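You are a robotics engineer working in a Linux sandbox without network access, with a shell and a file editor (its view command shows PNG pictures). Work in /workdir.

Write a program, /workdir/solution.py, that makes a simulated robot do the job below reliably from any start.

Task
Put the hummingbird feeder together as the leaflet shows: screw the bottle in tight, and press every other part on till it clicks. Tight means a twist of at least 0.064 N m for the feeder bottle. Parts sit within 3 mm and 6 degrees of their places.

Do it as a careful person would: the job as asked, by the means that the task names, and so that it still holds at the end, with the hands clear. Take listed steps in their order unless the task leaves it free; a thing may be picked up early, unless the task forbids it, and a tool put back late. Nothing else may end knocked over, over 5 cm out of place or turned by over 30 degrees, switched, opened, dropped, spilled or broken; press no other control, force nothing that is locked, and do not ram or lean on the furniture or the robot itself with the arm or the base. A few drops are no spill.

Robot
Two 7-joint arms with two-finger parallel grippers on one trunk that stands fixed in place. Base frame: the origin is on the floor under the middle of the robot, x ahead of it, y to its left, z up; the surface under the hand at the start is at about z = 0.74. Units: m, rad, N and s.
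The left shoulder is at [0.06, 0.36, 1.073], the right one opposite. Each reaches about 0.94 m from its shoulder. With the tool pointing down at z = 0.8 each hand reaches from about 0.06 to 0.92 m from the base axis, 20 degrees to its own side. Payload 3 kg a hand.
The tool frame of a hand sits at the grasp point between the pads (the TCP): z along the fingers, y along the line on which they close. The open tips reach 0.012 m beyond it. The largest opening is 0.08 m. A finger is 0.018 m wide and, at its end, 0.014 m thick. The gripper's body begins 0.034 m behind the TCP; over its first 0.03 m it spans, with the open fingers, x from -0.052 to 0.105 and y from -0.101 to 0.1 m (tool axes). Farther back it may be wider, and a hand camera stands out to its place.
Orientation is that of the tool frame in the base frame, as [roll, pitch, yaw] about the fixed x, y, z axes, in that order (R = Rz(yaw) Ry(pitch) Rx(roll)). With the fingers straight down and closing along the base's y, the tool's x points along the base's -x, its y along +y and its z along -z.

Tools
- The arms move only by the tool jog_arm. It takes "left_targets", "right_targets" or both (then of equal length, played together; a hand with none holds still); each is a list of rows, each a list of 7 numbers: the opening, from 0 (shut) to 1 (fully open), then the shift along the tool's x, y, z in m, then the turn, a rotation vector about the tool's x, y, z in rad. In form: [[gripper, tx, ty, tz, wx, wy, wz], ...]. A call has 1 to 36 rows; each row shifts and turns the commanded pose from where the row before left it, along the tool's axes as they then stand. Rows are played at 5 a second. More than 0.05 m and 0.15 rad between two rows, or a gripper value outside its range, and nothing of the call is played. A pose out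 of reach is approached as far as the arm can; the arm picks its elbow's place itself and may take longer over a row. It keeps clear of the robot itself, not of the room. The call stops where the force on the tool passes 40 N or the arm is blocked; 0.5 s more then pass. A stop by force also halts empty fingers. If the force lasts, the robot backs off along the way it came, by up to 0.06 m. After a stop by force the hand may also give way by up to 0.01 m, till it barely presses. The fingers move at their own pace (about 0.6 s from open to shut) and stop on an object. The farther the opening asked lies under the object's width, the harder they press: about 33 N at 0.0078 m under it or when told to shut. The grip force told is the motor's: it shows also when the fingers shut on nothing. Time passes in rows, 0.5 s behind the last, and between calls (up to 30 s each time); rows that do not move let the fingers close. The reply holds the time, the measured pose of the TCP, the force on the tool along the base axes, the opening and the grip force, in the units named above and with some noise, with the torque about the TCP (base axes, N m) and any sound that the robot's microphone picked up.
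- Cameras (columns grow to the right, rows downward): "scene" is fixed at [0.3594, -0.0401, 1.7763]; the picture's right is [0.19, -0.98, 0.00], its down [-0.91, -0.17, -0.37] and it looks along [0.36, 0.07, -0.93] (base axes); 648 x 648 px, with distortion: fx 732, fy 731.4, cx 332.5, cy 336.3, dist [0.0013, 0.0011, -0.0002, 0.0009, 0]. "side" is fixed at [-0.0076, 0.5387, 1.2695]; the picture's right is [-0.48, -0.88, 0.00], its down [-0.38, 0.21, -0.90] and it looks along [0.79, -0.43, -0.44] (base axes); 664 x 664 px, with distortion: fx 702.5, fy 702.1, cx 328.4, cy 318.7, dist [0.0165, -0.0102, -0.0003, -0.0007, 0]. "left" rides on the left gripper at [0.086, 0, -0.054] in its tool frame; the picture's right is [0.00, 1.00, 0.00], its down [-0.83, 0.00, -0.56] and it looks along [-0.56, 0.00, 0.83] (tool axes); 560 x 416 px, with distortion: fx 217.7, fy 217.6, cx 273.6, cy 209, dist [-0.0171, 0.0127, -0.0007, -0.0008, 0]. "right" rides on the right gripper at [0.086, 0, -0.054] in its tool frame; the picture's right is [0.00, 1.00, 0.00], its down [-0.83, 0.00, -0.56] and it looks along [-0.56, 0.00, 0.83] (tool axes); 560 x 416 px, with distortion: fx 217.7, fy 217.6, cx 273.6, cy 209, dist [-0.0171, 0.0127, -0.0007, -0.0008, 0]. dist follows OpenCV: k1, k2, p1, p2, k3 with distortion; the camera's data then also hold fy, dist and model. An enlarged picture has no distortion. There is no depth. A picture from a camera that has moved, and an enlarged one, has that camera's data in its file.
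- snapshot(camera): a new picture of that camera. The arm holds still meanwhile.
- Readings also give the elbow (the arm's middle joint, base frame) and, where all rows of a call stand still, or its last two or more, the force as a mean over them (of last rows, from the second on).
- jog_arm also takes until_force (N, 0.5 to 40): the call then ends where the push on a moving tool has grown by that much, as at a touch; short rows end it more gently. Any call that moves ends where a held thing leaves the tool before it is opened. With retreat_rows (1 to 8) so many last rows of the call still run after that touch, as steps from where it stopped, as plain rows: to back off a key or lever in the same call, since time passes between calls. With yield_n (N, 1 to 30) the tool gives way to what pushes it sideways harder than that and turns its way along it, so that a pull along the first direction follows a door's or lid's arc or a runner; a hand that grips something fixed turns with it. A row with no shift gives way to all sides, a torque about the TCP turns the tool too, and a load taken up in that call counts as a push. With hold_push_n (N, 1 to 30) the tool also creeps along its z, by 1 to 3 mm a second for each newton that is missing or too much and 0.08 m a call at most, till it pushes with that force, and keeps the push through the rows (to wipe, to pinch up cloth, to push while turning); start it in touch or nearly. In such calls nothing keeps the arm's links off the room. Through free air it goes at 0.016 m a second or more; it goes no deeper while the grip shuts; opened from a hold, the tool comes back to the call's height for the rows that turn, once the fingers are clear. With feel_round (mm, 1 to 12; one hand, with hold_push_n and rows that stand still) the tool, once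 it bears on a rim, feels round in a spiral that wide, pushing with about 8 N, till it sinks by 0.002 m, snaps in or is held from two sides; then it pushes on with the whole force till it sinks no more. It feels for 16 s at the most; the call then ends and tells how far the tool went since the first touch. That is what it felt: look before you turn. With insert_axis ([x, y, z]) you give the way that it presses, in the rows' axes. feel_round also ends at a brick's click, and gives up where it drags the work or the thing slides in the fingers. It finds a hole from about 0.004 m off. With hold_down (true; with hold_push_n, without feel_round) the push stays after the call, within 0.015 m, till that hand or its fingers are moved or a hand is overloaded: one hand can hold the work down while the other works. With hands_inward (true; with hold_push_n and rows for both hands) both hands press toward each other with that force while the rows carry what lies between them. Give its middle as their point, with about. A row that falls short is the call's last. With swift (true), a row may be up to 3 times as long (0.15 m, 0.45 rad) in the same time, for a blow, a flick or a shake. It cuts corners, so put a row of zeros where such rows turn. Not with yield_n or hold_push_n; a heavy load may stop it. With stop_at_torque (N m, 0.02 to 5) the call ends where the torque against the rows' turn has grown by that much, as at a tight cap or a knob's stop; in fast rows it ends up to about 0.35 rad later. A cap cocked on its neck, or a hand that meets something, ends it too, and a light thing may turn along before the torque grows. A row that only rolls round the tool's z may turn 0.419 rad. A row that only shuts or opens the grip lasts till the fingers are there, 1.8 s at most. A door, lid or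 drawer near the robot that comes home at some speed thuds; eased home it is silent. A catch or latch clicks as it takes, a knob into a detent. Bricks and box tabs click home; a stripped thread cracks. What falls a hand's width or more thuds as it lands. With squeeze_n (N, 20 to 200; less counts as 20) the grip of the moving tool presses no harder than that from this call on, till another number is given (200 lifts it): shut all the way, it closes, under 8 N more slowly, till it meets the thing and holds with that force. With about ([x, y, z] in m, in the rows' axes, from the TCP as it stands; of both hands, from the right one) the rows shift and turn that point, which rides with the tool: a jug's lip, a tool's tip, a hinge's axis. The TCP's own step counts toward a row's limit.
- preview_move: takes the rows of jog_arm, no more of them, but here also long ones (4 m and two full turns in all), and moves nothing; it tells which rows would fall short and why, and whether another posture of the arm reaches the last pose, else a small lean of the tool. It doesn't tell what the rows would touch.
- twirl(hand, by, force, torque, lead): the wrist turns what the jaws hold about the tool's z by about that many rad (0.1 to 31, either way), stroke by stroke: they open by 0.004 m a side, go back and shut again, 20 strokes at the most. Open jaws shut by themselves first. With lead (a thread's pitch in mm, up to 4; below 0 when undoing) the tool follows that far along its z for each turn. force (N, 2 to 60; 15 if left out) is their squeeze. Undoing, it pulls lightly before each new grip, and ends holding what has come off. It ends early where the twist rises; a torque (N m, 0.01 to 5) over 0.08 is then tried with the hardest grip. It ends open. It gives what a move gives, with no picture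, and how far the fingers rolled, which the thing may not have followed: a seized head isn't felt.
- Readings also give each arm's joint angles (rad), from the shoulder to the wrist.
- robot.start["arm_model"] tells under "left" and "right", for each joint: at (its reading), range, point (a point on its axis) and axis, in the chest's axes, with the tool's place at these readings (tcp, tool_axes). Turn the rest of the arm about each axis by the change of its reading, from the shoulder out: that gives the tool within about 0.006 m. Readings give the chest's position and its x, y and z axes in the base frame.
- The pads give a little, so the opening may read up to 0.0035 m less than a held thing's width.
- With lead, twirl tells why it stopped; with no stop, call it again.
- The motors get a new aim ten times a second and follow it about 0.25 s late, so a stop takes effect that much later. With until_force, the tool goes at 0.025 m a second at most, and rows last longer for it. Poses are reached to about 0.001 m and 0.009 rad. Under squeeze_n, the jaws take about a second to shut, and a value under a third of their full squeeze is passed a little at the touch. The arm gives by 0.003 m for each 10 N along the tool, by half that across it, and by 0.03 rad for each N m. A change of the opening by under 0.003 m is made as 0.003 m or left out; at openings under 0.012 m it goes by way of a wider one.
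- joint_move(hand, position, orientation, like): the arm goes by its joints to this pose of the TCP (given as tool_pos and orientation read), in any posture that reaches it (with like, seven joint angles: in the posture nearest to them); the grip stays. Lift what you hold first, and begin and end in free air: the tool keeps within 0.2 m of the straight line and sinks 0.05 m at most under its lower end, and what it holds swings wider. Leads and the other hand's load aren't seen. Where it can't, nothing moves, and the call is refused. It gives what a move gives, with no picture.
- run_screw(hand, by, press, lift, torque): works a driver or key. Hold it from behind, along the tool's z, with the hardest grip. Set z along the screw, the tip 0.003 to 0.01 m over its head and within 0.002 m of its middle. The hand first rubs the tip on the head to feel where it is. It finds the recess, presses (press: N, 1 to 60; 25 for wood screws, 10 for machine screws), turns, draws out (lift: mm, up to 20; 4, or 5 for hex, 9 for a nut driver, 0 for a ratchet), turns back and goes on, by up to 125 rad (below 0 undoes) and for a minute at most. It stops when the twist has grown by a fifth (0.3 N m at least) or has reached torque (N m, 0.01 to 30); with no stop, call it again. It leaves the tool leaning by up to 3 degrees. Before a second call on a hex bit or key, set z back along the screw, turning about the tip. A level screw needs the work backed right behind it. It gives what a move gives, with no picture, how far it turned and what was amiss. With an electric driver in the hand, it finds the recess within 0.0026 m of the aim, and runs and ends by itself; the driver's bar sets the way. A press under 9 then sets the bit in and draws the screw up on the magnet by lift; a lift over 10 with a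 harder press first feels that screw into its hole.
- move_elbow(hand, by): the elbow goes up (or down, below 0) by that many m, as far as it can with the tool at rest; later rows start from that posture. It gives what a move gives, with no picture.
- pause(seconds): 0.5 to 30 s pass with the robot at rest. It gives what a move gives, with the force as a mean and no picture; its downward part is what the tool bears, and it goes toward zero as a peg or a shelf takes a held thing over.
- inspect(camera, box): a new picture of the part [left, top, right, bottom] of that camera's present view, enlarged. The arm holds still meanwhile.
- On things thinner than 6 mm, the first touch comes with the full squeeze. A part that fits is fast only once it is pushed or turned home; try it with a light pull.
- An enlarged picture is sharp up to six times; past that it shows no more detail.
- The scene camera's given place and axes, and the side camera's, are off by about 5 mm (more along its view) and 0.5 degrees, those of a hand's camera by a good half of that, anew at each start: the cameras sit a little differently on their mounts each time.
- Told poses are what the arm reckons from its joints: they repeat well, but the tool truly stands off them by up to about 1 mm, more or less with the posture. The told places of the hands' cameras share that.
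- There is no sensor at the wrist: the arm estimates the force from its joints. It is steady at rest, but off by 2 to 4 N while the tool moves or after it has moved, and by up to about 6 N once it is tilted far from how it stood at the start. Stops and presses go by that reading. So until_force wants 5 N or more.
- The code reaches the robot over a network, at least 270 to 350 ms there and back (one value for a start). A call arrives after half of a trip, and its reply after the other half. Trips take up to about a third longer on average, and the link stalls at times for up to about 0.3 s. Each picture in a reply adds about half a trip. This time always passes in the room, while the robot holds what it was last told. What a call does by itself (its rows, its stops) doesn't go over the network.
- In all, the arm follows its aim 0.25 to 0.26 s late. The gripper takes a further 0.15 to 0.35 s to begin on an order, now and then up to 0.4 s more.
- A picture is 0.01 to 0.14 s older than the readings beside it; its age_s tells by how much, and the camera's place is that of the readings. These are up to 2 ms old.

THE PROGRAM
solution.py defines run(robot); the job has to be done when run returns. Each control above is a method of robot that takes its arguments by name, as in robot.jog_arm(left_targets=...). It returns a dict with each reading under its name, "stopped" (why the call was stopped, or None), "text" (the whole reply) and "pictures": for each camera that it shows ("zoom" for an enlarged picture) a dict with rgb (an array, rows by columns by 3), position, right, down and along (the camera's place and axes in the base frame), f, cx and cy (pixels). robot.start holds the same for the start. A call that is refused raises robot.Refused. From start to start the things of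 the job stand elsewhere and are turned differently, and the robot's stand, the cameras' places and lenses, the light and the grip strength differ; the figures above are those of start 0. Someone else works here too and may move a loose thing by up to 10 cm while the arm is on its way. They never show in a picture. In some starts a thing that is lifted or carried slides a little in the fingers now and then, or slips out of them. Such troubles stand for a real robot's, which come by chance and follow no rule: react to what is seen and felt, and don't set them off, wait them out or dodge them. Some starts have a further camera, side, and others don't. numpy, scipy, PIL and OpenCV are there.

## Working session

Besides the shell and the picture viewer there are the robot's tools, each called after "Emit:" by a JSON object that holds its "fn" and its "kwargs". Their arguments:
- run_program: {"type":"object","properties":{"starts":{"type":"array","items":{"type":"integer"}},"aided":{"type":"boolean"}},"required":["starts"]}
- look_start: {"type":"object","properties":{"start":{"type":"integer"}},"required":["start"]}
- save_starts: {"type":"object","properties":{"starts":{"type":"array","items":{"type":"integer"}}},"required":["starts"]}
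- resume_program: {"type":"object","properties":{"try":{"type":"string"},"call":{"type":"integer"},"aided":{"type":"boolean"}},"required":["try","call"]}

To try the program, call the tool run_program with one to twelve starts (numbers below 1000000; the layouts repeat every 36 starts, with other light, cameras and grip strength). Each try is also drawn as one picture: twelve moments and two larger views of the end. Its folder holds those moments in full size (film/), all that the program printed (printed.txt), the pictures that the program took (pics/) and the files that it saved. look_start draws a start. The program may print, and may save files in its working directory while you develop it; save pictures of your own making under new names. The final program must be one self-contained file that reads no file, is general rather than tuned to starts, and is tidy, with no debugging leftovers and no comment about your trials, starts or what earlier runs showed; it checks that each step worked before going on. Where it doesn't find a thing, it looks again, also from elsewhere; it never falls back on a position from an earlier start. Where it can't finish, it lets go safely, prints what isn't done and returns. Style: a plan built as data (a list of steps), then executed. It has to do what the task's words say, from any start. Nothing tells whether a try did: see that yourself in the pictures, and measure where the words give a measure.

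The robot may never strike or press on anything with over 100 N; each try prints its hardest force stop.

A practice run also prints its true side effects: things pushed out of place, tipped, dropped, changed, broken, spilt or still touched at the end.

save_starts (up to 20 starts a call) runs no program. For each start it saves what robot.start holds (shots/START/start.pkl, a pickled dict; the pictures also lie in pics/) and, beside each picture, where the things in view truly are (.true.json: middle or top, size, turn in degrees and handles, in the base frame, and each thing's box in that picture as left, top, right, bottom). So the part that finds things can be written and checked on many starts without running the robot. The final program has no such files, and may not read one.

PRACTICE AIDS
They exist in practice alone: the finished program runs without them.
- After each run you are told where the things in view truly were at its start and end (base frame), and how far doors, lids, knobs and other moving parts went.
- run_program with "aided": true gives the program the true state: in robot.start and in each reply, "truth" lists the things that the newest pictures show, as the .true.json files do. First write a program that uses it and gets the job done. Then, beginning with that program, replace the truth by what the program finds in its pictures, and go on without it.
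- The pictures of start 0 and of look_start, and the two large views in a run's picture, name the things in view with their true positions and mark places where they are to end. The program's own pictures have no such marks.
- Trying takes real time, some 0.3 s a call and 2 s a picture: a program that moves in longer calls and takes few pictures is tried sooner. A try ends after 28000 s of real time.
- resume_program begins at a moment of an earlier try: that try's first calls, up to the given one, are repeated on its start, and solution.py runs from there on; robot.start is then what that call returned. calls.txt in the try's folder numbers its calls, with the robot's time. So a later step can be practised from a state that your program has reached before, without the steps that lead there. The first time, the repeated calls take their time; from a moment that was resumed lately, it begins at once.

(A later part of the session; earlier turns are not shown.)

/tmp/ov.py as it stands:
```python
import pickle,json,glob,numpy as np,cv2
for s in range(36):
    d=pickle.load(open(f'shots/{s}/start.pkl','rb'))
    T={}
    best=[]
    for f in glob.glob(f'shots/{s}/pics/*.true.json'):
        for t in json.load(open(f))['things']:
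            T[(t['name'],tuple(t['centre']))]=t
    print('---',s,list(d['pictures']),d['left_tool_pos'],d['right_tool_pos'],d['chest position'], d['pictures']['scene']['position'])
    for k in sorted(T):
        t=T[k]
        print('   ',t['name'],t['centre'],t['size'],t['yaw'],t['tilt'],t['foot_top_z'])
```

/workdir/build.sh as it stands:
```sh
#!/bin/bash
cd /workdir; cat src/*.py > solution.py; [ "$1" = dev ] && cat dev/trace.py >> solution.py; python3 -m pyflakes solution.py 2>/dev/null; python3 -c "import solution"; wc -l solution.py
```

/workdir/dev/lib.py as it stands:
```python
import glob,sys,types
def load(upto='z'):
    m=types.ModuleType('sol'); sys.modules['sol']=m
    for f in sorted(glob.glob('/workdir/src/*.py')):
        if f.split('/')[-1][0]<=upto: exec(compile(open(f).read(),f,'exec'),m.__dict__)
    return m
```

```bash
cd /workdir; cat src/f_job.py
```

```text
# ---------------------------------------------------------------- the job

@dataclass(frozen=True)
class Seat:
    """Where a part belongs in the dish's frame, and how far over that it begins to enter: at the top of its peg."""
    kind: Kind
    place: tuple
    entry: float

    def poses(self, dish):
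        """The part's poses that look alike."""
        turns = np.arange(12) * np.pi / 6 if self.kind is BOTTLE else np.arange(self.kind.fold) * self.kind.period
        return np.array([dish.pose @ pose(self.place, (0, 0, turn)) for turn in turns])


COVER_SEAT = Seat(COVER, (0, 0, 0.017), 0.025)
FLOWER_SEATS = [Seat(FLOWER, tuple(polar(SEAT_RADIUS, k * QUARTER, 0.027)), 0.0095) for k in range(4)]
GUARD_SEATS = [Seat(GUARD, tuple(polar(SEAT_RADIUS, k * QUARTER, 0.0385)), 0.0072) for k in range(4)]
BOTTLE_SEAT = Seat(BOTTLE, (0, 0, 0.026), 0.016)
CAP_SEAT = Seat(CAP, (0, 0, 0.1675), 0.012)
WOUND = 2.15            # how far the wrist is turned either way for screwing
STROKE = 0.85           # how far the bottle is turned between two looks at the dish


class Job(Hands):
    """The steps of the leaflet."""

    def __init__(self, robot):
        super().__init__(robot)
        self.last_seat = self.fitter = None     # the seat that was last filled, and by which arm
        self.lost = []                          # things that have to be found again, as they were last
        self.not_found = []                     # the kind of each that was looked for in vain

    # step 1: the dish goes where the arms can work on it

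    def choose_site(self):
        bench, dish = self.bench, self.find(DISH)[0]
        peg = self.find(PEG)[0]
        spots = np.vstack((dish.xy, GRID[::4, ::4][bench.margin[::4, ::4] > 0.095]))
        reach = np.array([length(spots - arm.shoulder[:2]) for arm in self.arms])
        main = reach[self.arms.index(self.near(peg.xy, np.inf)[0])]
        away = length(spots - dish.xy)
        costs = 4 * away + 0.5 * (away > 0) + 10 * np.maximum(main - 0.68, 0)
        costs += 20 * np.maximum(0.12 - bench.margin[cells(spots)], 0)
        costs[(main > EASY_REACH) | (main < 0.42) | (length(spots - peg.xy) < 0.165) & (away > 0)] = np.inf
        for stray in bench.hazards:
            costs[self.gap_to_dish(stray, spots) < 0.03] = np.inf
        for thing in bench.things:
            if thing.kind not in (DISH, PEG):
                costs += (1 + (thing.kind is BOTTLE)) * (self.gap_to_dish(thing, spots) < 0.012) * (away > 0)
                within = [length(thing.xy - arm.shoulder[:2]) < PLUMB_REACH for arm in self.arms]
                costs += 1.0 * any(within) * ~np.any(reach[within] <= EASY_REACH, 0)
        return spots[np.argmin(costs)]

    @staticmethod
    def gap_to_dish(thing, spots):
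        corners = np.vstack(thing.pieces())[::4, :2]
        return length(spots[..., None, :] - corners).min(-1) - DISH.radius

    def place_dish(self):
        self.calibrate(self.near(self.find(PEG)[0].xy, np.inf)[0])
        self.bench.site = site = self.choose_site()
        if length(site - self.find(DISH)[0].xy) < 0.005:
            return
        arm = self.can_grip(self.find(DISH)[0], self.near(site, EASY_REACH)) or self.near(site, np.inf)[0]
        for _ in range(8):
            self.view_from_above(arm, site)
            in_the_way = [thing for thing in self.bench.things
                          if thing.kind not in (DISH, PEG) and self.gap_to_dish(thing, site) < 0.012]
            if not in_the_way:
                dish = self.find(DISH)[0]
                self.pick(arm, dish)
                frames = np.array([upright(site, dish.yaw + k * np.pi / 6) for k in range(12)])
                return self.put_down(arm, frames, np.zeros(len(frames)))
            self.shift(in_the_way[0])
        raise Setback('the place for the dish could not be cleared')

    # steps 2 to 4 and 6: parts that are pressed on

    def workers(self):
        """The arms that can work on the dish, which is fetched back if it has been moved out of their reach."""
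        reach = 0.015 + (EASY_REACH if self.bench.due(GUARD) else PLUMB_REACH)
        if not self.near(self.find(DISH)[0].xy, reach):
            self.place_dish()
        return self.near(self.find(DISH)[0].xy, reach)

    def ready(self, kind):
        """A loose part of this kind and an arm that can take it, fingers straight down, to the dish."""
        for _ in range(3):
            things = self.find(kind)
            for thing in things:
                arm = self.can_grip(thing, self.workers(), lean=0)
                if arm:
                    return arm, thing
            self.shift(things[0])
        raise Setback(f'the {kind.name} could not be brought within reach')

    def bring_over(self, arm, seat, costs=0):
        """Carries the load to just over its seat, by a fresh look at both, and returns the tool's pose when seated."""
        dish = self.find(DISH)[0]
        for _ in range(3):
            tools, risk = self.holds(arm, seat.poses(dish))
            choice = self.easiest(arm, tools, risk + (costs(tools) if costs else 0))
            if choice is None:
                raise Setback(f'the seat of the {seat.kind.name} is out of reach')
            self.travel(arm, shifted(tools[choice], (seat.entry + 0.03) * UP))
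            view = arm.look()
            self.check_load(arm, view)
            self.identify(arm, dish, view)
            goal = seat.poses(dish)[choice]
            if seat.kind in (FLOWER, GUARD):
                goal = goal @ pose(find_hole(view, goal, seat.entry * UP))
            goal = goal @ np.linalg.inv(arm.load.pose)
            if length(goal[:2, 3] - arm.tool[:2, 3]) < 0.015:
                break
        if slant(goal) < np.pi - 0.35:
            raise Setback(f'the {seat.kind.name} has tipped in the fingers')
        arm.move(shifted(goal, (seat.entry + 0.012) * UP), step=0.01, until_force=10)
        arm.move(shifted(goal, (seat.entry + 0.003) * UP), step=0.005, until_force=10)
        return goal

    def set_on(self, seat):
        """Takes a part to its seat and presses it on with the fingers that hold it."""
        arm, thing = self.ready(seat.kind)
        self.pick(arm, thing, lean=0)
        goal = self.bring_over(arm, seat)
        arm.clicked = False
        if arm.touch(goal, beyond=0.006) == np.inf and not arm.clicked:
            raise Setback(f'the {seat.kind.name} did not meet its seat')

        def perched():
            return not arm.clicked and arm.tool[2, 3] - goal[2, 3] > 0.6 * seat.entry

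        for options in ({}, {'feel_round': 4}):
            if perched():
                arm.jog(rest=6, hold_push_n=10, **options)
        if perched():
            raise Setback(f'the {seat.kind.name} did not go onto its seat')
        arm.press()
        self.bench.fitted.append(arm.load.moved(np.linalg.inv(self.find(DISH)[0].pose) @ goal))
        self.last_seat, self.fitter = seat, arm
        self.let_go(arm, 0.06)

    def over_seat(self, arm, seat, turn=0.0):
        """Looks at the dish from above a part on it. Returns the view and the pose with the fingertips on that part."""
        dish = self.find(DISH)[0]
        top = self.bench.fitted[-1].pose[:3, 3] + (seat.kind.height + 0.012) * UP
        yaw = arm.bearing(dish.xy) + turn * arm.side
        self.travel(arm, hand_pose(apply(dish.pose, top) + 0.045 * UP, yaw))
        view = arm.look()
        self.identify(arm, dish, view)
        return view, hand_pose(apply(dish.pose, top), yaw)

    def press_from_top(self, arm, seat):
        goal = self.over_seat(arm, seat)[1]
        arm.set_fingers(0.026 if seat.kind is COVER else 0)
        arm.move(shifted(goal, 0.015 * UP), step=0.01, until_force=10)
        if arm.touch(goal) < 0.008:
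            arm.press(last_step=0.003)
        arm.move(shifted(arm.tool, 0.045 * UP), step=0.01)
        arm.set_fingers(WIDEST)

    def sits(self, arm, seat):
        """Whether a part is seen on its seat, from where the hand is or else from other sides."""
        for turn in (None, 0.0, -1.3):
            view = arm.look() if turn is None else self.over_seat(arm, seat, turn)[0]
            dish = self.find(DISH)[0]
            frame, support = measure(view, dish)
            expected = self.bench.fitted[-1].moved(frame)
            if support > 0.5 and fit([view], expected, (0.0005, 0.0005, 0.003, 0.01, 0.01, 0.2))[1] > 0.4:
                self.bench.update(dish, frame, 0.001)
                return True
        return False

    def press_on(self, seat):
        if self.last_seat is not seat:
            self.set_on(seat)
        sits = self.sits(self.fitter, seat)
        if sits and not self.fitter.clicked:
            self.press_from_top(self.fitter, seat)
        if not (sits and self.fitter.clicked):
            self.last_seat = None
            part = self.bench.fitted.pop().moved(self.find(DISH)[0].pose)
            raise Setback(f'the {seat.kind.name} did not click onto its seat', part)

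    # step 5: the bottle

    def ready_cap(self):
        cap = self.find(CAP)[0]
        if self.handy(cap.pose[None])[0] > 1.5 or not self.can_grip(cap, self.workers(), lean=0):
            self.shift(cap)

    def stand_bottle(self):
        """Stands the lying bottle on the draining peg, so that it can be gripped from above."""
        if not self.find(BOTTLE)[0].lies:
            return
        peg = self.find(PEG)[0]
        arm = self.near(peg.xy, np.inf)[0]
        for _ in range(2):
            bottle = self.find(BOTTLE)[0]
            if self.can_grip(bottle, [arm], tools=upending_grips(bottle.pose)):
                break
            self.shift(bottle)
        self.inspect(arm, peg)
        self.pick(arm, self.find(BOTTLE)[0], options=lambda bottle: upending_grips(bottle.pose))
        frames = self.poses_on_peg()
        tools, risk = self.holds(arm, frames)
        aslant = np.abs(wrap(hand_yaw(tools) - arm.bearing(peg.xy)) + 0.8 * arm.side)
        costs = np.where(aslant < 0.45, risk + aslant + arm.strain(tools), np.inf)
        if costs.min() == np.inf:
            raise Setback('the bottle cannot be brought over the draining peg')
        start = self.swinging_pose(arm, peg.xy)
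        self.travel(arm, start)
        arm.swing_to(placed(tools[np.argmin(costs)], start[:3, 3]))
        self.put_on_peg(arm, frames[np.argmin(costs)])
        self.point_down(arm)

    def turn_bottle(self, arm, angle, push):
        """Turns the gripped bottle clockwise, pressing down, and returns how far the dish turned with it."""
        dish = self.find(DISH)[0]
        axis, before, count = upright(dish.xy), dish.yaw, int(angle / 0.11) + 1
        step = np.linalg.inv(arm.tool) @ axis @ pose(turn=(0, 0, -angle / count)) @ np.linalg.inv(axis) @ arm.tool
        arm.play([as_row(step)] * count, rest=0, hold_push_n=push)
        self.identify(arm, dish, arm.look())
        return wrap(before - dish.yaw - STROKE / 2, QUARTER) + STROKE / 2

    def start_bottle(self):
        """Takes the bottle from above, sets its neck in the dish and turns till the thread holds it."""
        self.stand_bottle()
        bottle = self.find(BOTTLE)[0]
        arm = self.near(bottle.xy, np.inf)[0]
        self.pick(arm, bottle, lean=0.25)
        goal = self.bring_over(arm, BOTTLE_SEAT, lambda tools: np.abs(arm.spin(tools) - WOUND))
        over = arm.touch(goal)
        if 0.012 < over < np.inf:
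            arm.jog(rest=6, hold_push_n=8, feel_round=5)
        if over == np.inf or arm.tool[2, 3] - goal[2, 3] > 0.012:
            raise Setback('the neck of the bottle did not go into the dish')
        arm.load = None
        self.bench.fitted.append(Thing(BOTTLE, pose(BOTTLE_SEAT.place)))
        self.turn_bottle(arm, arm.spin(arm.tool) + WOUND, 6)
        self.let_go(arm, 0.04)

    def grip_bottle(self, arm):
        """Takes a new grip on the bottle in the dish, with the wrist wound back."""
        dish = self.find(DISH)[0]
        height = TABLE + BOTTLE_SEAT.place[2] + BOTTLE.ledge + 0.017
        yaw = arm.bearing(dish.xy) + WOUND - arm.side * np.pi / 4
        self.calibrate(arm)
        arm.opening = WIDEST
        self.travel(arm, hand_pose((*dish.xy, height + 0.05), yaw))
        self.identify(arm, dish, arm.look())
        arm.move(hand_pose((*dish.xy, height + 0.04), yaw))
        arm.move(hand_pose((*dish.xy, height), yaw), step=0.008, until_force=10)
        arm.close_on(BOTTLE)

    def tighten_bottle(self):
        """Screws the bottle down till it drags the dish round, which it presses on the table.

        That takes a twist of some 0.02 N m for each newton of the push, well over what counts as tight.
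        """
        arm = self.workers()[0]
        for _ in range(7):
            self.grip_bottle(arm)
            while arm.spin(arm.tool) - STROKE > -WOUND - 0.2:
                if self.turn_bottle(arm, STROKE, 11) > 0.3:
                    return self.let_go(arm, 0.07)
            self.let_go(arm, 0.04)
        raise Setback('the bottle did not get tight')

    def clear_hands(self):
        """Parks both hands. A load for which no place was found is lowered where it is."""
        for arm in self.arms:
            if arm.load:
                arm.touch(at_height(arm.tool, TABLE + 0.012), beyond=0)
                self.let_go(arm, 0.1)
            self.park(arm)

    # after a setback

    def traces_round(self, arm, kind, xy, z):
        """Looks round a place for a part that is not accounted for."""
        views = self.views_round(arm, xy, [(turn, z) for turn in (1.3, 0, -1.3, -2.6)])
        for view in views[::2]:
            self.bench.note(Sight(view), but=kind)
        for dish in self.bench.all(DISH) if views else ():
            frame, support = fit(views, dish)
            if support > 0.3:
                self.bench.update(dish, frame, 0.001)
        return Traces(views, kind, self.bench.things)

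    def clues(self, lost):
        """Where to look for a lost part: where it was and then, if it is needed, wherever it seems to show."""
        yield lost.xy
        unsearched = self.bench.margin > 0
        for xy in [lost.xy, *sorted(self.bench.lookouts(), key=lambda place: length(place - lost.xy))]:
            needed = self.bench.missing([lost.kind]) and self.not_found.count(lost.kind) < 2
            if needed and unsearched[cells(xy)] and self.near(xy, 0.9):
                traces = self.traces_round(self.near(xy, 0.9)[0], lost.kind, xy, 1.0)
                region = unsearched & (length(GRID - xy) < 0.3)
                for _ in range(3):
                    spot = traces.spot(region)
                    if spot is not None:
                        yield spot
                        region &= length(GRID - spot) > 0.05
                unsearched &= length(GRID - xy) > 0.2

    def track_down(self, lost):
        """Looks for a lost part. If it is found but does not rest as it should, returns it and the arm that saw it."""
        kind = lost.kind
        for xy in self.clues(lost):
            arm = ([arm for arm in self.near(xy, EASY_REACH) if arm.calibrated] or self.near(xy, np.inf))[0]
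            self.calibrate(arm)
            self.bench.things = [t for t in self.bench.things if t.kind is not kind or length(t.xy - xy) > kind.radius]
            ground = max(relief(self.bench.things)[cells(xy)], TABLE)
            traces = self.traces_round(arm, kind, xy, ground + kind.height + 0.06)
            if len(traces.views) < 2:
                continue
            spot = traces.spot((length(GRID - xy) < 0.08) & (self.bench.margin > 0))
            frame, support = traces.pose(xy if spot is None else spot, lost.pose[:3, 2])
            thing = Thing(kind, frame, 0.003, 3)
            resting, fits = fit(traces.views, thing.at(measure(traces.views[1], thing.at(thing.settled()))[0]))
            if fits > 0.7 and resting[:3, 2] @ frame[:3, 2] > 0.9:
                return self.bench.things.append(thing.at(resting))
            if support > 0.4:
                return thing, arm
        self.not_found += self.bench.missing([kind])

    def make_room(self, stray):
        """Moves what is nearest to a stray part out of the way."""
        nearest = min((thing for thing in self.bench.things if thing.kind is not PEG),
                      key=lambda thing: length(thing.xy - stray.xy) - thing.kind.radius)
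        if length(nearest.xy - stray.xy) > nearest.kind.radius + 0.08:
            raise Setback(f'the {stray.kind.name} lies out of reach')
        self.bench.hazards = [stray]
        if nearest.kind is DISH:
            self.place_dish()
        else:
            self.shift(nearest)
        self.bench.hazards = []

    def set_right(self, stray, arm):
        """Sets a stray part on clear table, more nearly upright than it lay, and returns it."""
        on_dish = stray.middle[2] > TABLE + 0.02 and stray.kind is not BOTTLE
        opening = stray.kind.waist + (0.006 if on_dish and stray.kind is not COVER else 0.014)
        tools, costs = stray_grips(stray)
        choice = self.easiest(arm, tools, costs + self.bench.risk(arm, tools, opening, least=0.0025 * (not on_dish)))
        if choice is None and on_dish:
            raise Setback(f'no way to grip the {stray.kind.name} as it lies')
        if choice is None:
            self.make_room(stray)
            return stray
        self.lift(arm, stray, tools[choice], opening)
        self.put_aside(arm)
        return self.bench.things.pop()

    def recover(self, setback):
        """Gets the hands empty and out of touch, and fetches back what has got lost."""
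        if setback.lost:
            self.lost = [thing for thing in self.lost if thing.kind is not setback.lost.kind] + [setback.lost]
        for arm in self.arms:
            if arm.load:
                arm.move(shifted(arm.tool, 0.035 * UP), step=0.01)
            elif arm.tool[2, 3] < 0.98:
                self.let_go(arm)
            self.point_down(arm)
            if arm.load:
                self.put_aside(arm)
                if self.bench.things[-1].kind.radius < 0.02:
                    self.lost.insert(0, self.bench.things.pop())
        for _ in range(10):
            if self.lost and self.lost[-1].kind in (DISH, PEG):
                self.search([self.lost[-1].kind], self.lost.pop().xy)
            elif self.lost:
                astray = self.track_down(self.lost[-1])
                self.lost[-1:] = [self.set_right(*astray)] if astray else []


def make_plan():
    """The steps in the leaflet's order: what each is for, the method that does it, and its arguments."""
    return [
        ('find the parts', Job.survey),
        ('set the dish where both hands can work', Job.place_dish),
        ('press the cover on', Job.press_on, COVER_SEAT),
        *((f'press flower {n} on', Job.press_on, seat) for n, seat in enumerate(FLOWER_SEATS, 1)),
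        *((f'press bee guard {n} on', Job.press_on, seat) for n, seat in enumerate(GUARD_SEATS, 1)),
        ('lay the hanger cap ready', Job.ready_cap),
        ('stand the bottle on the draining peg', Job.stand_bottle),
        ('set the bottle into the dish', Job.start_bottle),
        ('screw the bottle tight', Job.tighten_bottle),
        ('press the hanger cap on', Job.press_on, CAP_SEAT),
        ('take the hands away', Job.clear_hands),
    ]


def attempt(job, purpose, action, *arguments, tries=8):
    """Carries out a step, freeing the hands after each setback. Returns whether it worked."""
    for _ in range(tries):
        try:
            action(job, *arguments)
            print(f'done: {purpose}')
            return True
        except Setback as setback:
            for _ in range(4):
                print(f'setback ({purpose}): {setback}')
                try:
                    job.recover(setback)
                    break
                except Setback as further:
                    setback = further
    return False


def run(robot):
    job, plan = Job(robot), make_plan()
    for index, step in enumerate(plan):
        if not attempt(job, *step):
            attempt(job, 'let go of everything', Job.clear_hands, tries=2)
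            print('not done: ' + '; '.join(purpose for purpose, *_ in plan[index:]))
            return
    print('the feeder is together')
```

```bash
cd /workdir; cat dev/trace.py dev/inject.py dev/e14.py; cat tools/lg.sh tools/st.sh tools/sub.py
```

```text
# ---- development tracing (not part of the final program)
import time as _time, traceback as _tb, pickle as _pk
np.set_printoptions(precision=4, suppress=True, linewidth=200)
_NAME={'dish':'nectar dish','cover':'feeder cover','flower':'feeder flower','bee guard':'bee guard','hanger cap':'hanger cap','draining peg':'draining peg','bottle':'feeder bottle'}
_S={'t':0,'n':0,'truth':None,'views':[]}
_LOG=[]; _ARM=[]
def _log(*a): _LOG.append(' '.join([f"[{_S['t']:.0f}s #{_S['n']}]",*map(str,a)]))
_print=print
def print(*a):
    _log(*a)
    if not str(a[0]).startswith(('done','confirm')): _print(str(a[0])[:110])
class _Robot:
    def __init__(s,r): s._r=r; s.start=r.start; s.Refused=r.Refused
    def __getattr__(s,k):
        f=getattr(s._r,k)
        def g(**kw):
            _S['n']+=1; r=f(**kw); _S['t']=r.get('time',_S['t']); _S['r']=r
            if r.get('truth') and r.get('pictures'): _S['truth']=r['truth']
            if 'right_elbow' in r and r['right_elbow'][1]<_S.get('ey',0): _S['ey']=r['right_elbow'][1]; _S['eyn']=_S['n']
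            if k in ('jog_arm','joint_move'):
                h=kw.get('hand') or ('left' if 'left_targets' in kw else 'right'); _ARM.append(f"{_S['n']} {k[:4]} {h[0]} {np.round(r[h+'_tool_pos'],3)} e {np.round(r[h+'_elbow'],2)} q {np.round(r[h+'_joint angles'],2)}")
            extra=[l for l in r['text'].split('\n') if not l.startswith(('stops so far','left_','right_','chest','time','left joints','right joints','stopped'))]
            if k=='preview_move':
                if 'every row is in reach' not in r['text']: _log('   preview',r['text'][:130].replace('\n',' '))
            elif k=='joint_move' and (extra or r['stopped']): _log('   joint_move',r['stopped'],extra)
            elif k=='jog_arm':
                h='left' if 'left_targets' in kw else 'right'; o={a:b for a,b in kw.items() if 'targets' not in a}
                if r['stopped'] or extra or 'hold_push_n' in o: _log('   jog',h,o,r[h+'_tool_pos'],'f',r[h+'_ft_force'],'tz',r[h+'_wrist_torque'][2],'gap',r[h+'_finger_gap'],(r['stopped'] or '').split('): ')[-1][:45],[e[-110:] for e in extra] or '')
            return r
        return g
def _true(kind,xy):
    c=[t for t in _S['truth'] or [] if t['name']==_NAME[kind.name]]
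    if not c: return ''
    t=min(c,key=lambda t:length(np.array(t['centre'][:2])-xy)); return f"err={((xy-t['centre'][:2])*1e3).round(1)} z={t['foot_top_z']} tilt={t.get('tilt')}"
def _wrap(cls,name,before=None,after=None):
    f=getattr(cls,name)
    def g(self,*a,**k):
        if before: before(self,*a,**k)
        r=f(self,*a,**k)
        if after: after(self,r,*a,**k)
        return r
    setattr(cls,name,g)
_fit0=fit
def fit(*a,**k):
    r=_fit0(*a,**k); _S['sup']=round(float(r[1]),2)
    if k.get('held'): _log('   heldfit',_S['sup'])
    return r
def _look(self,v):
    r=_S['r']; pic=dict(r['pictures'][self.name]); pic['rgb']=cv2.imencode('.png',pic['rgb'])[1] if KEEP else None
    _S['views'].append(dict(n=_S['n'],hand=self.name,pic=pic,tool=self.tool,gap=self.gap,mount=self.eye.mount.copy(),table=self.eye.table,truth=r.get('truth'),load=(self.load.kind.name,self.load.pose.copy()) if self.load else None))
KEEP=True
_wrap(Arm,'look',after=_look)
_wrap(Hands,'identify',after=lambda s,r,arm,t,v:_log('  saw',t.kind.name,t.xy,f'yaw {np.degrees(t.yaw):.1f}',_S['sup'],_true(t.kind,t.xy)))
_wrap(Hands,'pick',before=lambda s,arm,t,*a,**k:_log(' pick',arm.name,t.kind.name,t.xy))
_wrap(Hands,'lift',after=lambda s,r,arm,t,*a,**k:_log('  holds',arm.gap,'at',arm.load.pose[:3,3]*1e3,f'lean {np.degrees(np.pi-slant(arm.tool)):.0f} spin {arm.spin(arm.tool):.2f}'))
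def _cl0(s,arm,v): _S['lp']=arm.load.pose.copy()
def _cl1(s,r,arm,v):
    d=arm.load.pose@np.linalg.inv(_S['lp']); _log('  in hand: shift',((arm.load.pose-_S['lp'])[:3,3]*1e3).round(1),'turn',np.degrees(Rotation.from_matrix(d[:3,:3]).as_rotvec()).round(1),_true(arm.load.kind,arm.load.moved(arm.tool).xy))
_wrap(Hands,'check_load',_cl0,_cl1)
_wrap(Hands,'put_down',after=lambda s,r,arm,*a:_log(' put',s.bench.things[-1].kind.name,s.bench.things[-1].xy))
_wrap(Arm,'touch',before=lambda s,goal,**k:_log('  touch from',((s.tool-goal)[:3,3]*1e3).round(1)),after=lambda s,r,goal,**k:_log('  touched at',((s.tool-goal)[:3,3]*1e3).round(1)))
def _slip(s):
    _log('  RECOVER',[(t['name'][-6:],t['centre'],t['tilt']) for t in _S['truth'] or [] if t.get('tilt',0)>3 and 'bottle' not in t['name']])
_wrap(Job,'recover',after=lambda s,r,*a:_slip(s))
def _ls(s,r,arm,kind,xy,z):
    _log('  stray?',kind.name,xy,f'{z:.2f}'); _S['views'][-1]['stray']=dict(kind=kind.name,count=len(r.views),xy=xy,reach=0.3 if z==1.0 else 0.08,margin=(s.bench.margin>0),known=[(t.kind.name,t.pose.copy(),[(p.kind.name,p.pose.copy()) for p in t.fitted]) for t in s.bench.things])
_wrap(Job,'traces_round',after=_ls)
_wrap(Traces,'pose',after=lambda s,r,*a:_log(f'   pose support {r[1]:.2f}'))
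_wrap(Job,'make_room',before=lambda s,t:_log('  MAKE ROOM'))
_wrap(Job,'track_down',after=lambda s,r,l:_log('  tracked',l.kind.name,f'z {r[0].middle[2]:.3f} tilt {np.degrees(slant(r[0].pose)):.0f}' if r else 'RESTS',_S['sup'],_true(l.kind,(r[0] if r else s.bench.things[-1]).xy)))
def _sv(s,r):
    for t in s.bench.things: _log('  ',t.kind.name,t.xy.round(3),t.sightings)
    b=s.bench; im=np.dstack([np.clip(b.margin*2000,0,255),np.clip((b.backdrop-TABLE)*800,0,255),(relief(b.things)>0)*255]).astype(np.uint8)[::-1,::-1]; cv2.imwrite('map.png',im)
_wrap(Hands,'survey',after=_sv)
_wrap(Hands,'search',before=lambda s,k,*a:_log(' search',[x.name for x in s.bench.missing(k)]))
_wrap(Job,'choose_site',after=lambda s,r,*a:_log(' site',r,'dish',s.bench.all(DISH)[0].xy))
_wrap(Job,'turn_bottle',after=lambda s,r,arm,a,p:_log(f'  turned {a:.2f} dish followed {r:.2f} z {arm.tool[2,3]:.4f}'))
_run0=run
def run(robot):
    t0=_time.time()
    try: _run0(_Robot(robot))
    except Exception: _log(_tb.format_exc()); _print(_tb.format_exc()[-400:])
    _log('end; real',round(_time.time()-t0),'elbow',_S.get('ey'),_S.get('eyn')); open('arm.txt','w').write('\n'.join(_ARM)); open('log.txt','w').write('\n'.join(_LOG)+'\n'); _pk.dump(_S['views'],open('views.pkl','wb'))


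# ---- injected drops (development only)
import random as _rnd
def _inject(plan):
    """plan: kind name -> list of modes, used up one per carry"""
    f=Job.bring_over
    def g(self,arm,seat,*a):
        todo=plan.get(seat.kind.name) or []
        mode=todo.pop(0) if todo else None
        if not mode: return f(self,arm,seat,*a)
        rng=np.random.default_rng(int(abs(self.find(DISH)[0].xy[1])*1e6)+_S['n'])
        if mode=='tip':
            t=hand_pose(at_height(arm.tool,arm.tool[2,3]+0.01)[:3,3],hand_yaw(arm.tool),polar(-0.8,hand_yaw(arm.tool))[:2])
            if not arm.reaches(t): t=at_height(arm.tool,0.9)
            arm.move(t)
        else:
            dish=self.find(DISH)[0]; tools,risk=self.holds(arm,seat.poses(dish)); c=self.easiest(arm,tools,risk+(a[0](tools) if a else 0))
            off=polar({'seat':0.001,'near':rng.uniform(0.006,0.025),'far':rng.uniform(0.03,0.08)}[mode],rng.uniform(0,6.28))
            self.travel(arm,shifted(tools[c],off+(seat.entry+0.03)*UP))
        _log('  INJECT',mode,seat.kind.name); l=arm.load; arm.load=None; arm.set_fingers(arm.gap+0.02); arm.jog(rest=3)
        raise Setback(f'injected drop of the {seat.kind.name} ({mode})',l.moved(arm.tool))
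    Job.bring_over=g
_plans=[{'bottle':['far'],'hanger cap':['far','seat']},{'bottle':['seat'],'hanger cap':['tip','near']},{'bottle':['near'],'hanger cap':['near','tip']}]
_mp=make_plan
def make_plan():
    p=_mp(); return p[:4]+p[7:8]+p[11:]
_r1=run
def run(robot):
    _inject(_plans[int(abs(robot.start['pictures']['scene']['f'])*10)%3]); _r1(robot)
#!/bin/bash
# lg.sh run from to : compact log between call numbers
awk -v a=$2 -v b=$3 '{match($0,/#[0-9]+/); n=substr($0,RSTART+1,RLENGTH-1)+0; if(n>=a&&n<=b)print}' /workdir/runs/$1/log.txt | grep -v "heldfit\|touch from\|search \[\]\|RECOVER \[\]" | sed "s/the force on the tool changed by as much as w//;s/^\[[0-9]*s #/#/;s/  */ /g;s/'until_force'/uf/;s/'hold_push_n'/hp/" | cut -c1-${4:-190}
#!/bin/bash
# st.sh run from to : stray-related log lines
/workdir/tools/lg.sh $1 $2 $3 ${4:-130} | grep -E "INJECT|tracked|pose support|MAKE|setback|done| holds| put |stray|jog.*(passed|blocked)" | sed 's/bee guard/guard/g;s/setback ([^)]*)/SB/' | awk '/pose support/{printf "[q %s] ",$4; next} /stray\?/{printf "<%s %s %s %s> ",$(NF-3),$(NF-2),$(NF-1),$NF; next} {print}'
def sub(p,*pairs):
    s=open('/workdir/'+p).read()
    for a,b in pairs:
        assert s.count(a)==1,(p,a,s.count(a))
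        s=s.replace(a,b)
    open('/workdir/'+p,'w').write(s)
```

```bash
cd /workdir; grep -n "INJECT" runs/029_start29/log.txt runs/029_start30/log.txt | cut -c1-150; tools/lg.sh 029_start30 0 9999 150 | awk '/INJECT/{f=1} f' | head -40; ls runs/029_start30 | head -20
```

```text
runs/029_start29/log.txt:108:[382s #191]   INJECT seat bottle
runs/029_start30/log.txt:109:[369s #194]   INJECT seat bottle
#194] INJECT seat bottle
#196] setback (set the bottle into the dish): injected drop of the bottle (seat)
#214] stray? bottle [0.6294 0.0733] 1.00
#214] pose support 0.13
#229] stray? bottle [0.6294 0.0733] 1.00
#246] stray? bottle [0.6545 0.0613] 0.98
#246] pose support 0.16
#259] stray? bottle [0.5886 0.033 ] 0.98
#259] pose support 0.16
#276] stray? bottle [0.8 0.23] 1.00
#293] stray? bottle [ 0.8 -0.09] 1.00
#306] stray? bottle [0.64 0.39] 1.00
#319] stray? bottle [ 0.64 -0.25] 1.00
#336] stray? bottle [0.8 0.55] 1.00
#351] stray? bottle [ 0.8 -0.41] 1.00
#351] tracked bottle RESTS 0.0 err=[ 183.5 -236. ] z=[0.774, 0.927] tilt=0
#351] search ['bottle']
#360] pick left bottle [0.6388 0.0825]
#363] setback (set the bottle into the dish): the bottle is not as it was
#376] stray? bottle [0.6388 0.0825] 1.00
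#376] pose support 0.15
#389] stray? bottle [0.6388 0.0825] 1.00
#402] stray? bottle [0.6509 0.0527] 0.98
#402] pose support 0.18
#423] stray? bottle [0.5887 0.0319] 0.98
#423] pose support 0.25
#442] stray? bottle [0.8 0.23] 1.00
#457] stray? bottle [ 0.8 -0.09] 1.00
#472] stray? bottle [0.64 0.39] 1.00
#485] stray? bottle [ 0.64 -0.25] 1.00
#500] stray? bottle [0.8 0.55] 1.00
#515] stray? bottle [ 0.8 -0.41] 1.00
#515] tracked bottle RESTS 0.0 err=[ 183.5 -236. ] z=[0.774, 0.927] tilt=0
#515] search ['bottle']
#519] pick left bottle [0.6361 0.0742]
#524] setback (set the bottle into the dish): the bottle is not as it was
#537] stray? bottle [0.6361 0.0742] 1.00
#537] pose support 0.18
#537] tracked bottle RESTS 0.45 err=[ 183.5 -236. ] z=[0.774, 0.927] tilt=0
#537] search ['bottle']
arm.txt
calls.txt
film
film.png
log.txt
map.png
pics
printed.txt
solution.py
views.pkl
```

```bash
cd /workdir; tools/lg.sh 029_start29 0 9999 150 | awk '/INJECT/{f=1} f' | head -70
```

```text
#191] INJECT seat bottle
#193] setback (set the bottle into the dish): injected drop of the bottle (seat)
#209] stray? bottle [ 0.613 -0.0613] 1.00
#209] pose support 0.19
#222] stray? bottle [ 0.613 -0.0613] 1.00
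#237] stray? bottle [ 0.6442 -0.0685] 0.98
#237] pose support 0.21
#258] stray? bottle [ 0.5738 -0.0255] 0.98
#258] pose support 0.36
#273] stray? bottle [ 0.6368 -0.0121] 0.98
#273] pose support 0.35
#290] stray? bottle [0.8 0.07] 1.00
#303] stray? bottle [ 0.8 -0.25] 1.00
#318] stray? bottle [0.64 0.23] 1.00
#333] stray? bottle [ 0.64 -0.41] 1.00
#348] stray? bottle [0.8 0.39] 1.00
#363] stray? bottle [0.64 0.55] 1.00
#380] stray? bottle [0.8 0.71] 1.00
#380] tracked bottle RESTS 0.0 err=[152. -59.] z=[0.774, 0.927] tilt=0
#380] search ['bottle']
#384] pick right bottle [ 0.6126 -0.0646]
#387] setback (set the bottle into the dish): the bottle is not as it was
#404] stray? bottle [ 0.6126 -0.0646] 1.00
#404] pose support 0.22
#417] stray? bottle [ 0.6126 -0.0646] 1.00
#432] stray? bottle [ 0.6429 -0.0677] 0.98
#432] pose support 0.23
#445] stray? bottle [ 0.5733 -0.0228] 0.98
#445] pose support 0.41
#445] tracked bottle z 0.850 tilt 0 0.47 err=[ 0.2 -0.3] z=[0.774, 0.927] tilt=0
#450] holds 0.056 at [ 0.254 -0.2617 127.1746] lean 0 spin 1.33
#453] in hand: shift [-4.3 0.5 -1.6] turn [-0.3 -0.9 -0. ] err=[-0.5 0.4] z=[0.805, 0.961] tilt=2
#455] jog right {} [0.7753, -0.0809, 0.9151] f [-4.7, 1.6, 7.9] tz -0.07 gap 0.056 ['heard: pop']
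#456] jog right {uf: 6} [0.7755, -0.081, 0.9151] f [-1.5, 1.5, 1.7] tz -0.06 gap 0.056 
#456] touched at [ 1.1 -1. 35.2]
#459] jog right {uf: 6} [0.7714, -0.0772, 0.9156] f [0.2, 1.9, -1.5] tz 0.06 gap 0.056 
#459] touched at [ 0.2 0.4 35.7]
#462] jog right {uf: 6} [0.7778, -0.0812, 0.9154] f [0.2, 0.5, -2.0] tz 0.05 gap 0.056 
#462] touched at [ 0.2 1.2 35.5]
#465] jog right {uf: 6} [0.7682, -0.0751, 0.9156] f [0.9, 1.7, -1.9] tz -0.03 gap 0.056 
#465] touched at [ 0.2 0.1 35.7]
#468] jog right {uf: 6} [0.7807, -0.0854, 0.9155] f [0.3, 2.1, -0.7] tz -0.08 gap 0.056 
#468] touched at [-0.1 -0.6 35.6]
#468] setback (set the bottle into the dish): the bottle did not slide over the draining peg
#472] in hand: shift [0.2 0.3 0.4] turn [-0.1 0.3 -0. ] err=[-1.1 0.5] z=[0.807, 0.96] tilt=1
#475] jog right {uf: 6} [0.7744, -0.0802, 0.9153] f [0.1, 1.1, -1.4] tz -0.13 gap 0.056 
#475] touched at [-0.3 0.1 35. ]
#478] jog right {uf: 6} [0.7717, -0.0772, 0.9153] f [0.1, 1.1, -0.2] tz -0.11 gap 0.056 
#478] touched at [ 0.2 0.7 35. ]
#481] jog right {uf: 6} [0.7781, -0.0818, 0.9152] f [-1.0, 1.0, -1.4] tz -0.01 gap 0.056 
#481] touched at [ 0.2 0.9 34.9]
#484] jog right {uf: 6} [0.7678, -0.0751, 0.9152] f [-0.6, 1.3, -0.2] tz 0.02 gap 0.056 
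#484] touched at [-0.5 0.4 34.9]
#487] jog right {uf: 6} [0.781, -0.085, 0.9148] f [0.4, 1.2, -1.0] tz -0.07 gap 0.056 
#487] touched at [-0.1 0.1 34.5]
#487] setback (set the bottle into the dish): the bottle did not slide over the draining peg
#491] in hand: shift [0.8 0.1 0.3] turn [ 0. 0.1 -0. ] err=[-1.3 0.5] z=[0.807, 0.96] tilt=0
#494] jog right {uf: 6} [0.774, -0.0798, 0.9146] f [0.5, 1.8, -0.5] tz -0.12 gap 0.056 
#494] touched at [-0.3 0.1 34. ]
#497] jog right {uf: 6} [0.7708, -0.0776, 0.9141] f [-0.2, 0.6, -1.6] tz 0.03 gap 0.056 
#497] touched at [-0.3 -0.1 33.5]
#500] jog right {uf: 6} [0.777, -0.0815, 0.9142] f [1.3, 0.5, -1.4] tz 0.02 gap 0.056 
#500] touched at [-0.5 0.8 33.6]
#503] jog right {uf: 6} [0.7672, -0.0747, 0.9145] f [0.8, 1.1, -0.8] tz -0.02 gap 0.056 
#503] touched at [-0.7 0.4 33.9]
#506] jog right {uf: 6} [0.7806, -0.0844, 0.9142] f [-1.6, 1.0, -2.4] tz 0.08 gap 0.056 
#506] touched at [-0.1 0.3 33.6]
#506] setback (set the bottle into the dish): the bottle did not slide over the draining peg
#510] in hand: shift [ 1.8 -0. -0.4] turn [-0.1 0.8 -0. ] err=[-0.2 0. ] z=[0.807, 0.961] tilt=0
#513] jog right {uf: 6} [0.774, -0.0799, 0.9141] f [-0.5, 0.5, -2.1] tz 0.06 gap 0.056 
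```

```bash
cd /workdir; cat dev/ov.py; cat dev/t_stray.py; ./build.sh
```

```text
"""python3 dev/ov.py run n1 n2 ... : overlay of the model (at truth poses) on stored views"""
import sys,pickle; sys.path.insert(0,'/workdir/dev')
from lib import load
globals().update({k:v for k,v in load('f').__dict__.items() if not k.startswith('__')})
NAME={'nectar dish':DISH,'feeder cover':COVER,'feeder flower':FLOWER,'bee guard':GUARD,'hanger cap':CAP,'draining peg':PEG,'feeder bottle':BOTTLE}
def views(run):
    import glob
    V=pickle.load(open(sorted(glob.glob(f'/workdir/runs/{run}*/views.pkl'),key=len)[0],'rb')); return {v['n']:v for v in V}
KIND={k.name:k for k in KINDS}
def mk(v):
    pic=dict(v['pic']); pic['rgb']=cv2.imdecode(pic['rgb'],1)
    load_=Thing(KIND[v['load'][0]],v['load'][1]) if v['load'] else None
    w=View(pic,Eye(v['mount'],v['table']),v['tool'],v['gap'],load_); w.raw=pic['rgb']; w.load=load_; return w
def draw(w,things,S=3,crop=None):
    im=cv2.resize(w.raw,None,fx=S,fy=S,interpolation=cv2.INTER_CUBIC)
    for t,c in things:
        try: p,px,n=outline_samples(w,t.kind,t.pose,True)
        except Exception as e: continue
        for q in px: cv2.circle(im,tuple(np.rint((q+.5)*S-.5).astype(int)),1,c,-1)
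    if crop is not None: im=im[crop[1]*S:crop[3]*S,crop[0]*S:crop[2]*S]
    return im[...,::-1]
def truths(v):
    out=[]
    for t in v['truth'] or []:
        if t['name'] in NAME and t['tilt']<10: out.append(Thing(NAME[t['name']],upright(t['centre'],np.radians(t['yaw']),t['foot_top_z'][0])))
    return out
if __name__=='__main__':
    V=views(sys.argv[1]); ims=[]
    for n in sys.argv[2:]:
        v=V[int(n)]; w=mk(v); th=[(t,(0,0,255)) for t in truths(v)]
        if w.load: th.append((w.load.moved(w.tool),(255,0,255)))
        ims.append(draw(w,th,3,(130,20,430,300)))
    while len(ims)%2: ims.append(ims[0]*0)
    cv2.imwrite('/tmp/ov.png',np.vstack([np.hstack(ims[i:i+2]) for i in range(0,len(ims),2)]))
import sys,time,os; sys.path.insert(0,'/workdir/dev')
from ov import *
np.set_printoptions(precision=1,suppress=True,linewidth=200)
def cases(run):
    V=views(run); ns=list(V)
    for i,n in enumerate(ns):
        s=V[n].get('stray')
        if s:
            known=[Thing(KIND[k],p,fitted=[Thing(KIND[a],b) for a,b in f]) for k,p,f in s['known']]
            yield n,s,[V[m] for m in ns[i+1-s['count']:i+1]],KIND[s['kind']],known
def true_of(vs,kind,xy):
    c=[t for v in vs for t in v['truth'] if NAME.get(t['name']) is kind]
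    return min(c,key=lambda t:length(np.array(t['centre'][:2])-xy)) if c else None
def show(ws,maps,thing,spot,S=2,R=110):
    a=[];b=[]
    for w,m in zip(ws,maps):
        im=cv2.resize(w.raw[...,::-1],None,fx=S,fy=S,interpolation=cv2.INTER_CUBIC); im=np.ascontiguousarray(im)
        if thing:
            for p in thing.pieces(): cv2.polylines(im,[cv2.convexHull(np.rint((w.project(p)+.5)*S-.5).astype(np.int32))],True,(255,0,255),1)
        e=cv2.cvtColor(cv2.resize(((m+1)*127).astype(np.uint8),None,fx=S,fy=S,interpolation=cv2.INTER_NEAREST),cv2.COLOR_GRAY2BGR)
        c=tuple(float(x) for x in w.project(spot)*S)
        a.append(cv2.getRectSubPix(im,(2*R*S,2*R*S),c)); b.append(cv2.getRectSubPix(e,(2*R*S,2*R*S),c))
    while len(a)<4: a.append(a[0]*0); b.append(b[0]*0)
    return np.hstack(a),np.hstack(b)
if __name__=='__main__':
    rows=[]
    for arg in sys.argv[1:]:
        run,_,sel=arg.partition(':'); sel=[int(x) for x in sel.split(',') if x]
        for n,s,vs,kind,known in cases(run):
            if (sel and n not in sel) or (not sel and (s['reach']>0.1 or (kind is COVER)!=bool(os.environ.get('COVER')))): continue
            ws=[mk(v) for v in vs]; tr=Traces(ws,kind,known); maps=[m*0.7+0.3*d*(kind is COVER) for m,d in zip(tr.maps,tr.dots)]
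            spot=tr.spot((length(GRID-s['xy'])<s['reach'])&s['margin'])
            if spot is None: print(run,n,kind.name,'no spot'); spot=s['xy']
            t0=time.time(); f,q=tr.pose(spot,UP); th=Thing(kind,f); t=true_of(vs,kind,th.xy)
            sup=fit(ws,th.at(measure(ws[1],th.at(th.settled()))[0]))[1]
            print(run,n,kind.name,f'{time.time()-t0:.0f}s q {q:.2f} rest {sup:.2f} tilt {np.degrees(slant(f)):.0f}',*(('true',t['tilt'],(th.middle-t['centre'])*1e3) if t else ()))
            big=kind.radius>0.025
            rows.append([cv2.resize(x,(1280,320)) for x in show(ws,maps,th,th.middle,2 if big else 4,150 if big else 40)])
    if rows: cv2.imwrite('/tmp/ov.png',np.vstack([x for r in rows[:6] for x in (r if len(rows)<4 else r[:1])]))
1911 solution.py
```

```bash
cd /workdir; python3 dev/t_stray.py 029_start30:214 029_start29:209 2>&1 | tail
```

```text
029_start30 214 bottle 13s q 0.13 rest 0.44 tilt 16 true 0 [ 0.2 14.3 -4.5]
029_start29 209 bottle 12s q 0.19 rest 0.44 tilt 0 true 0 [ 0.5 -1.9 -0.4]
```

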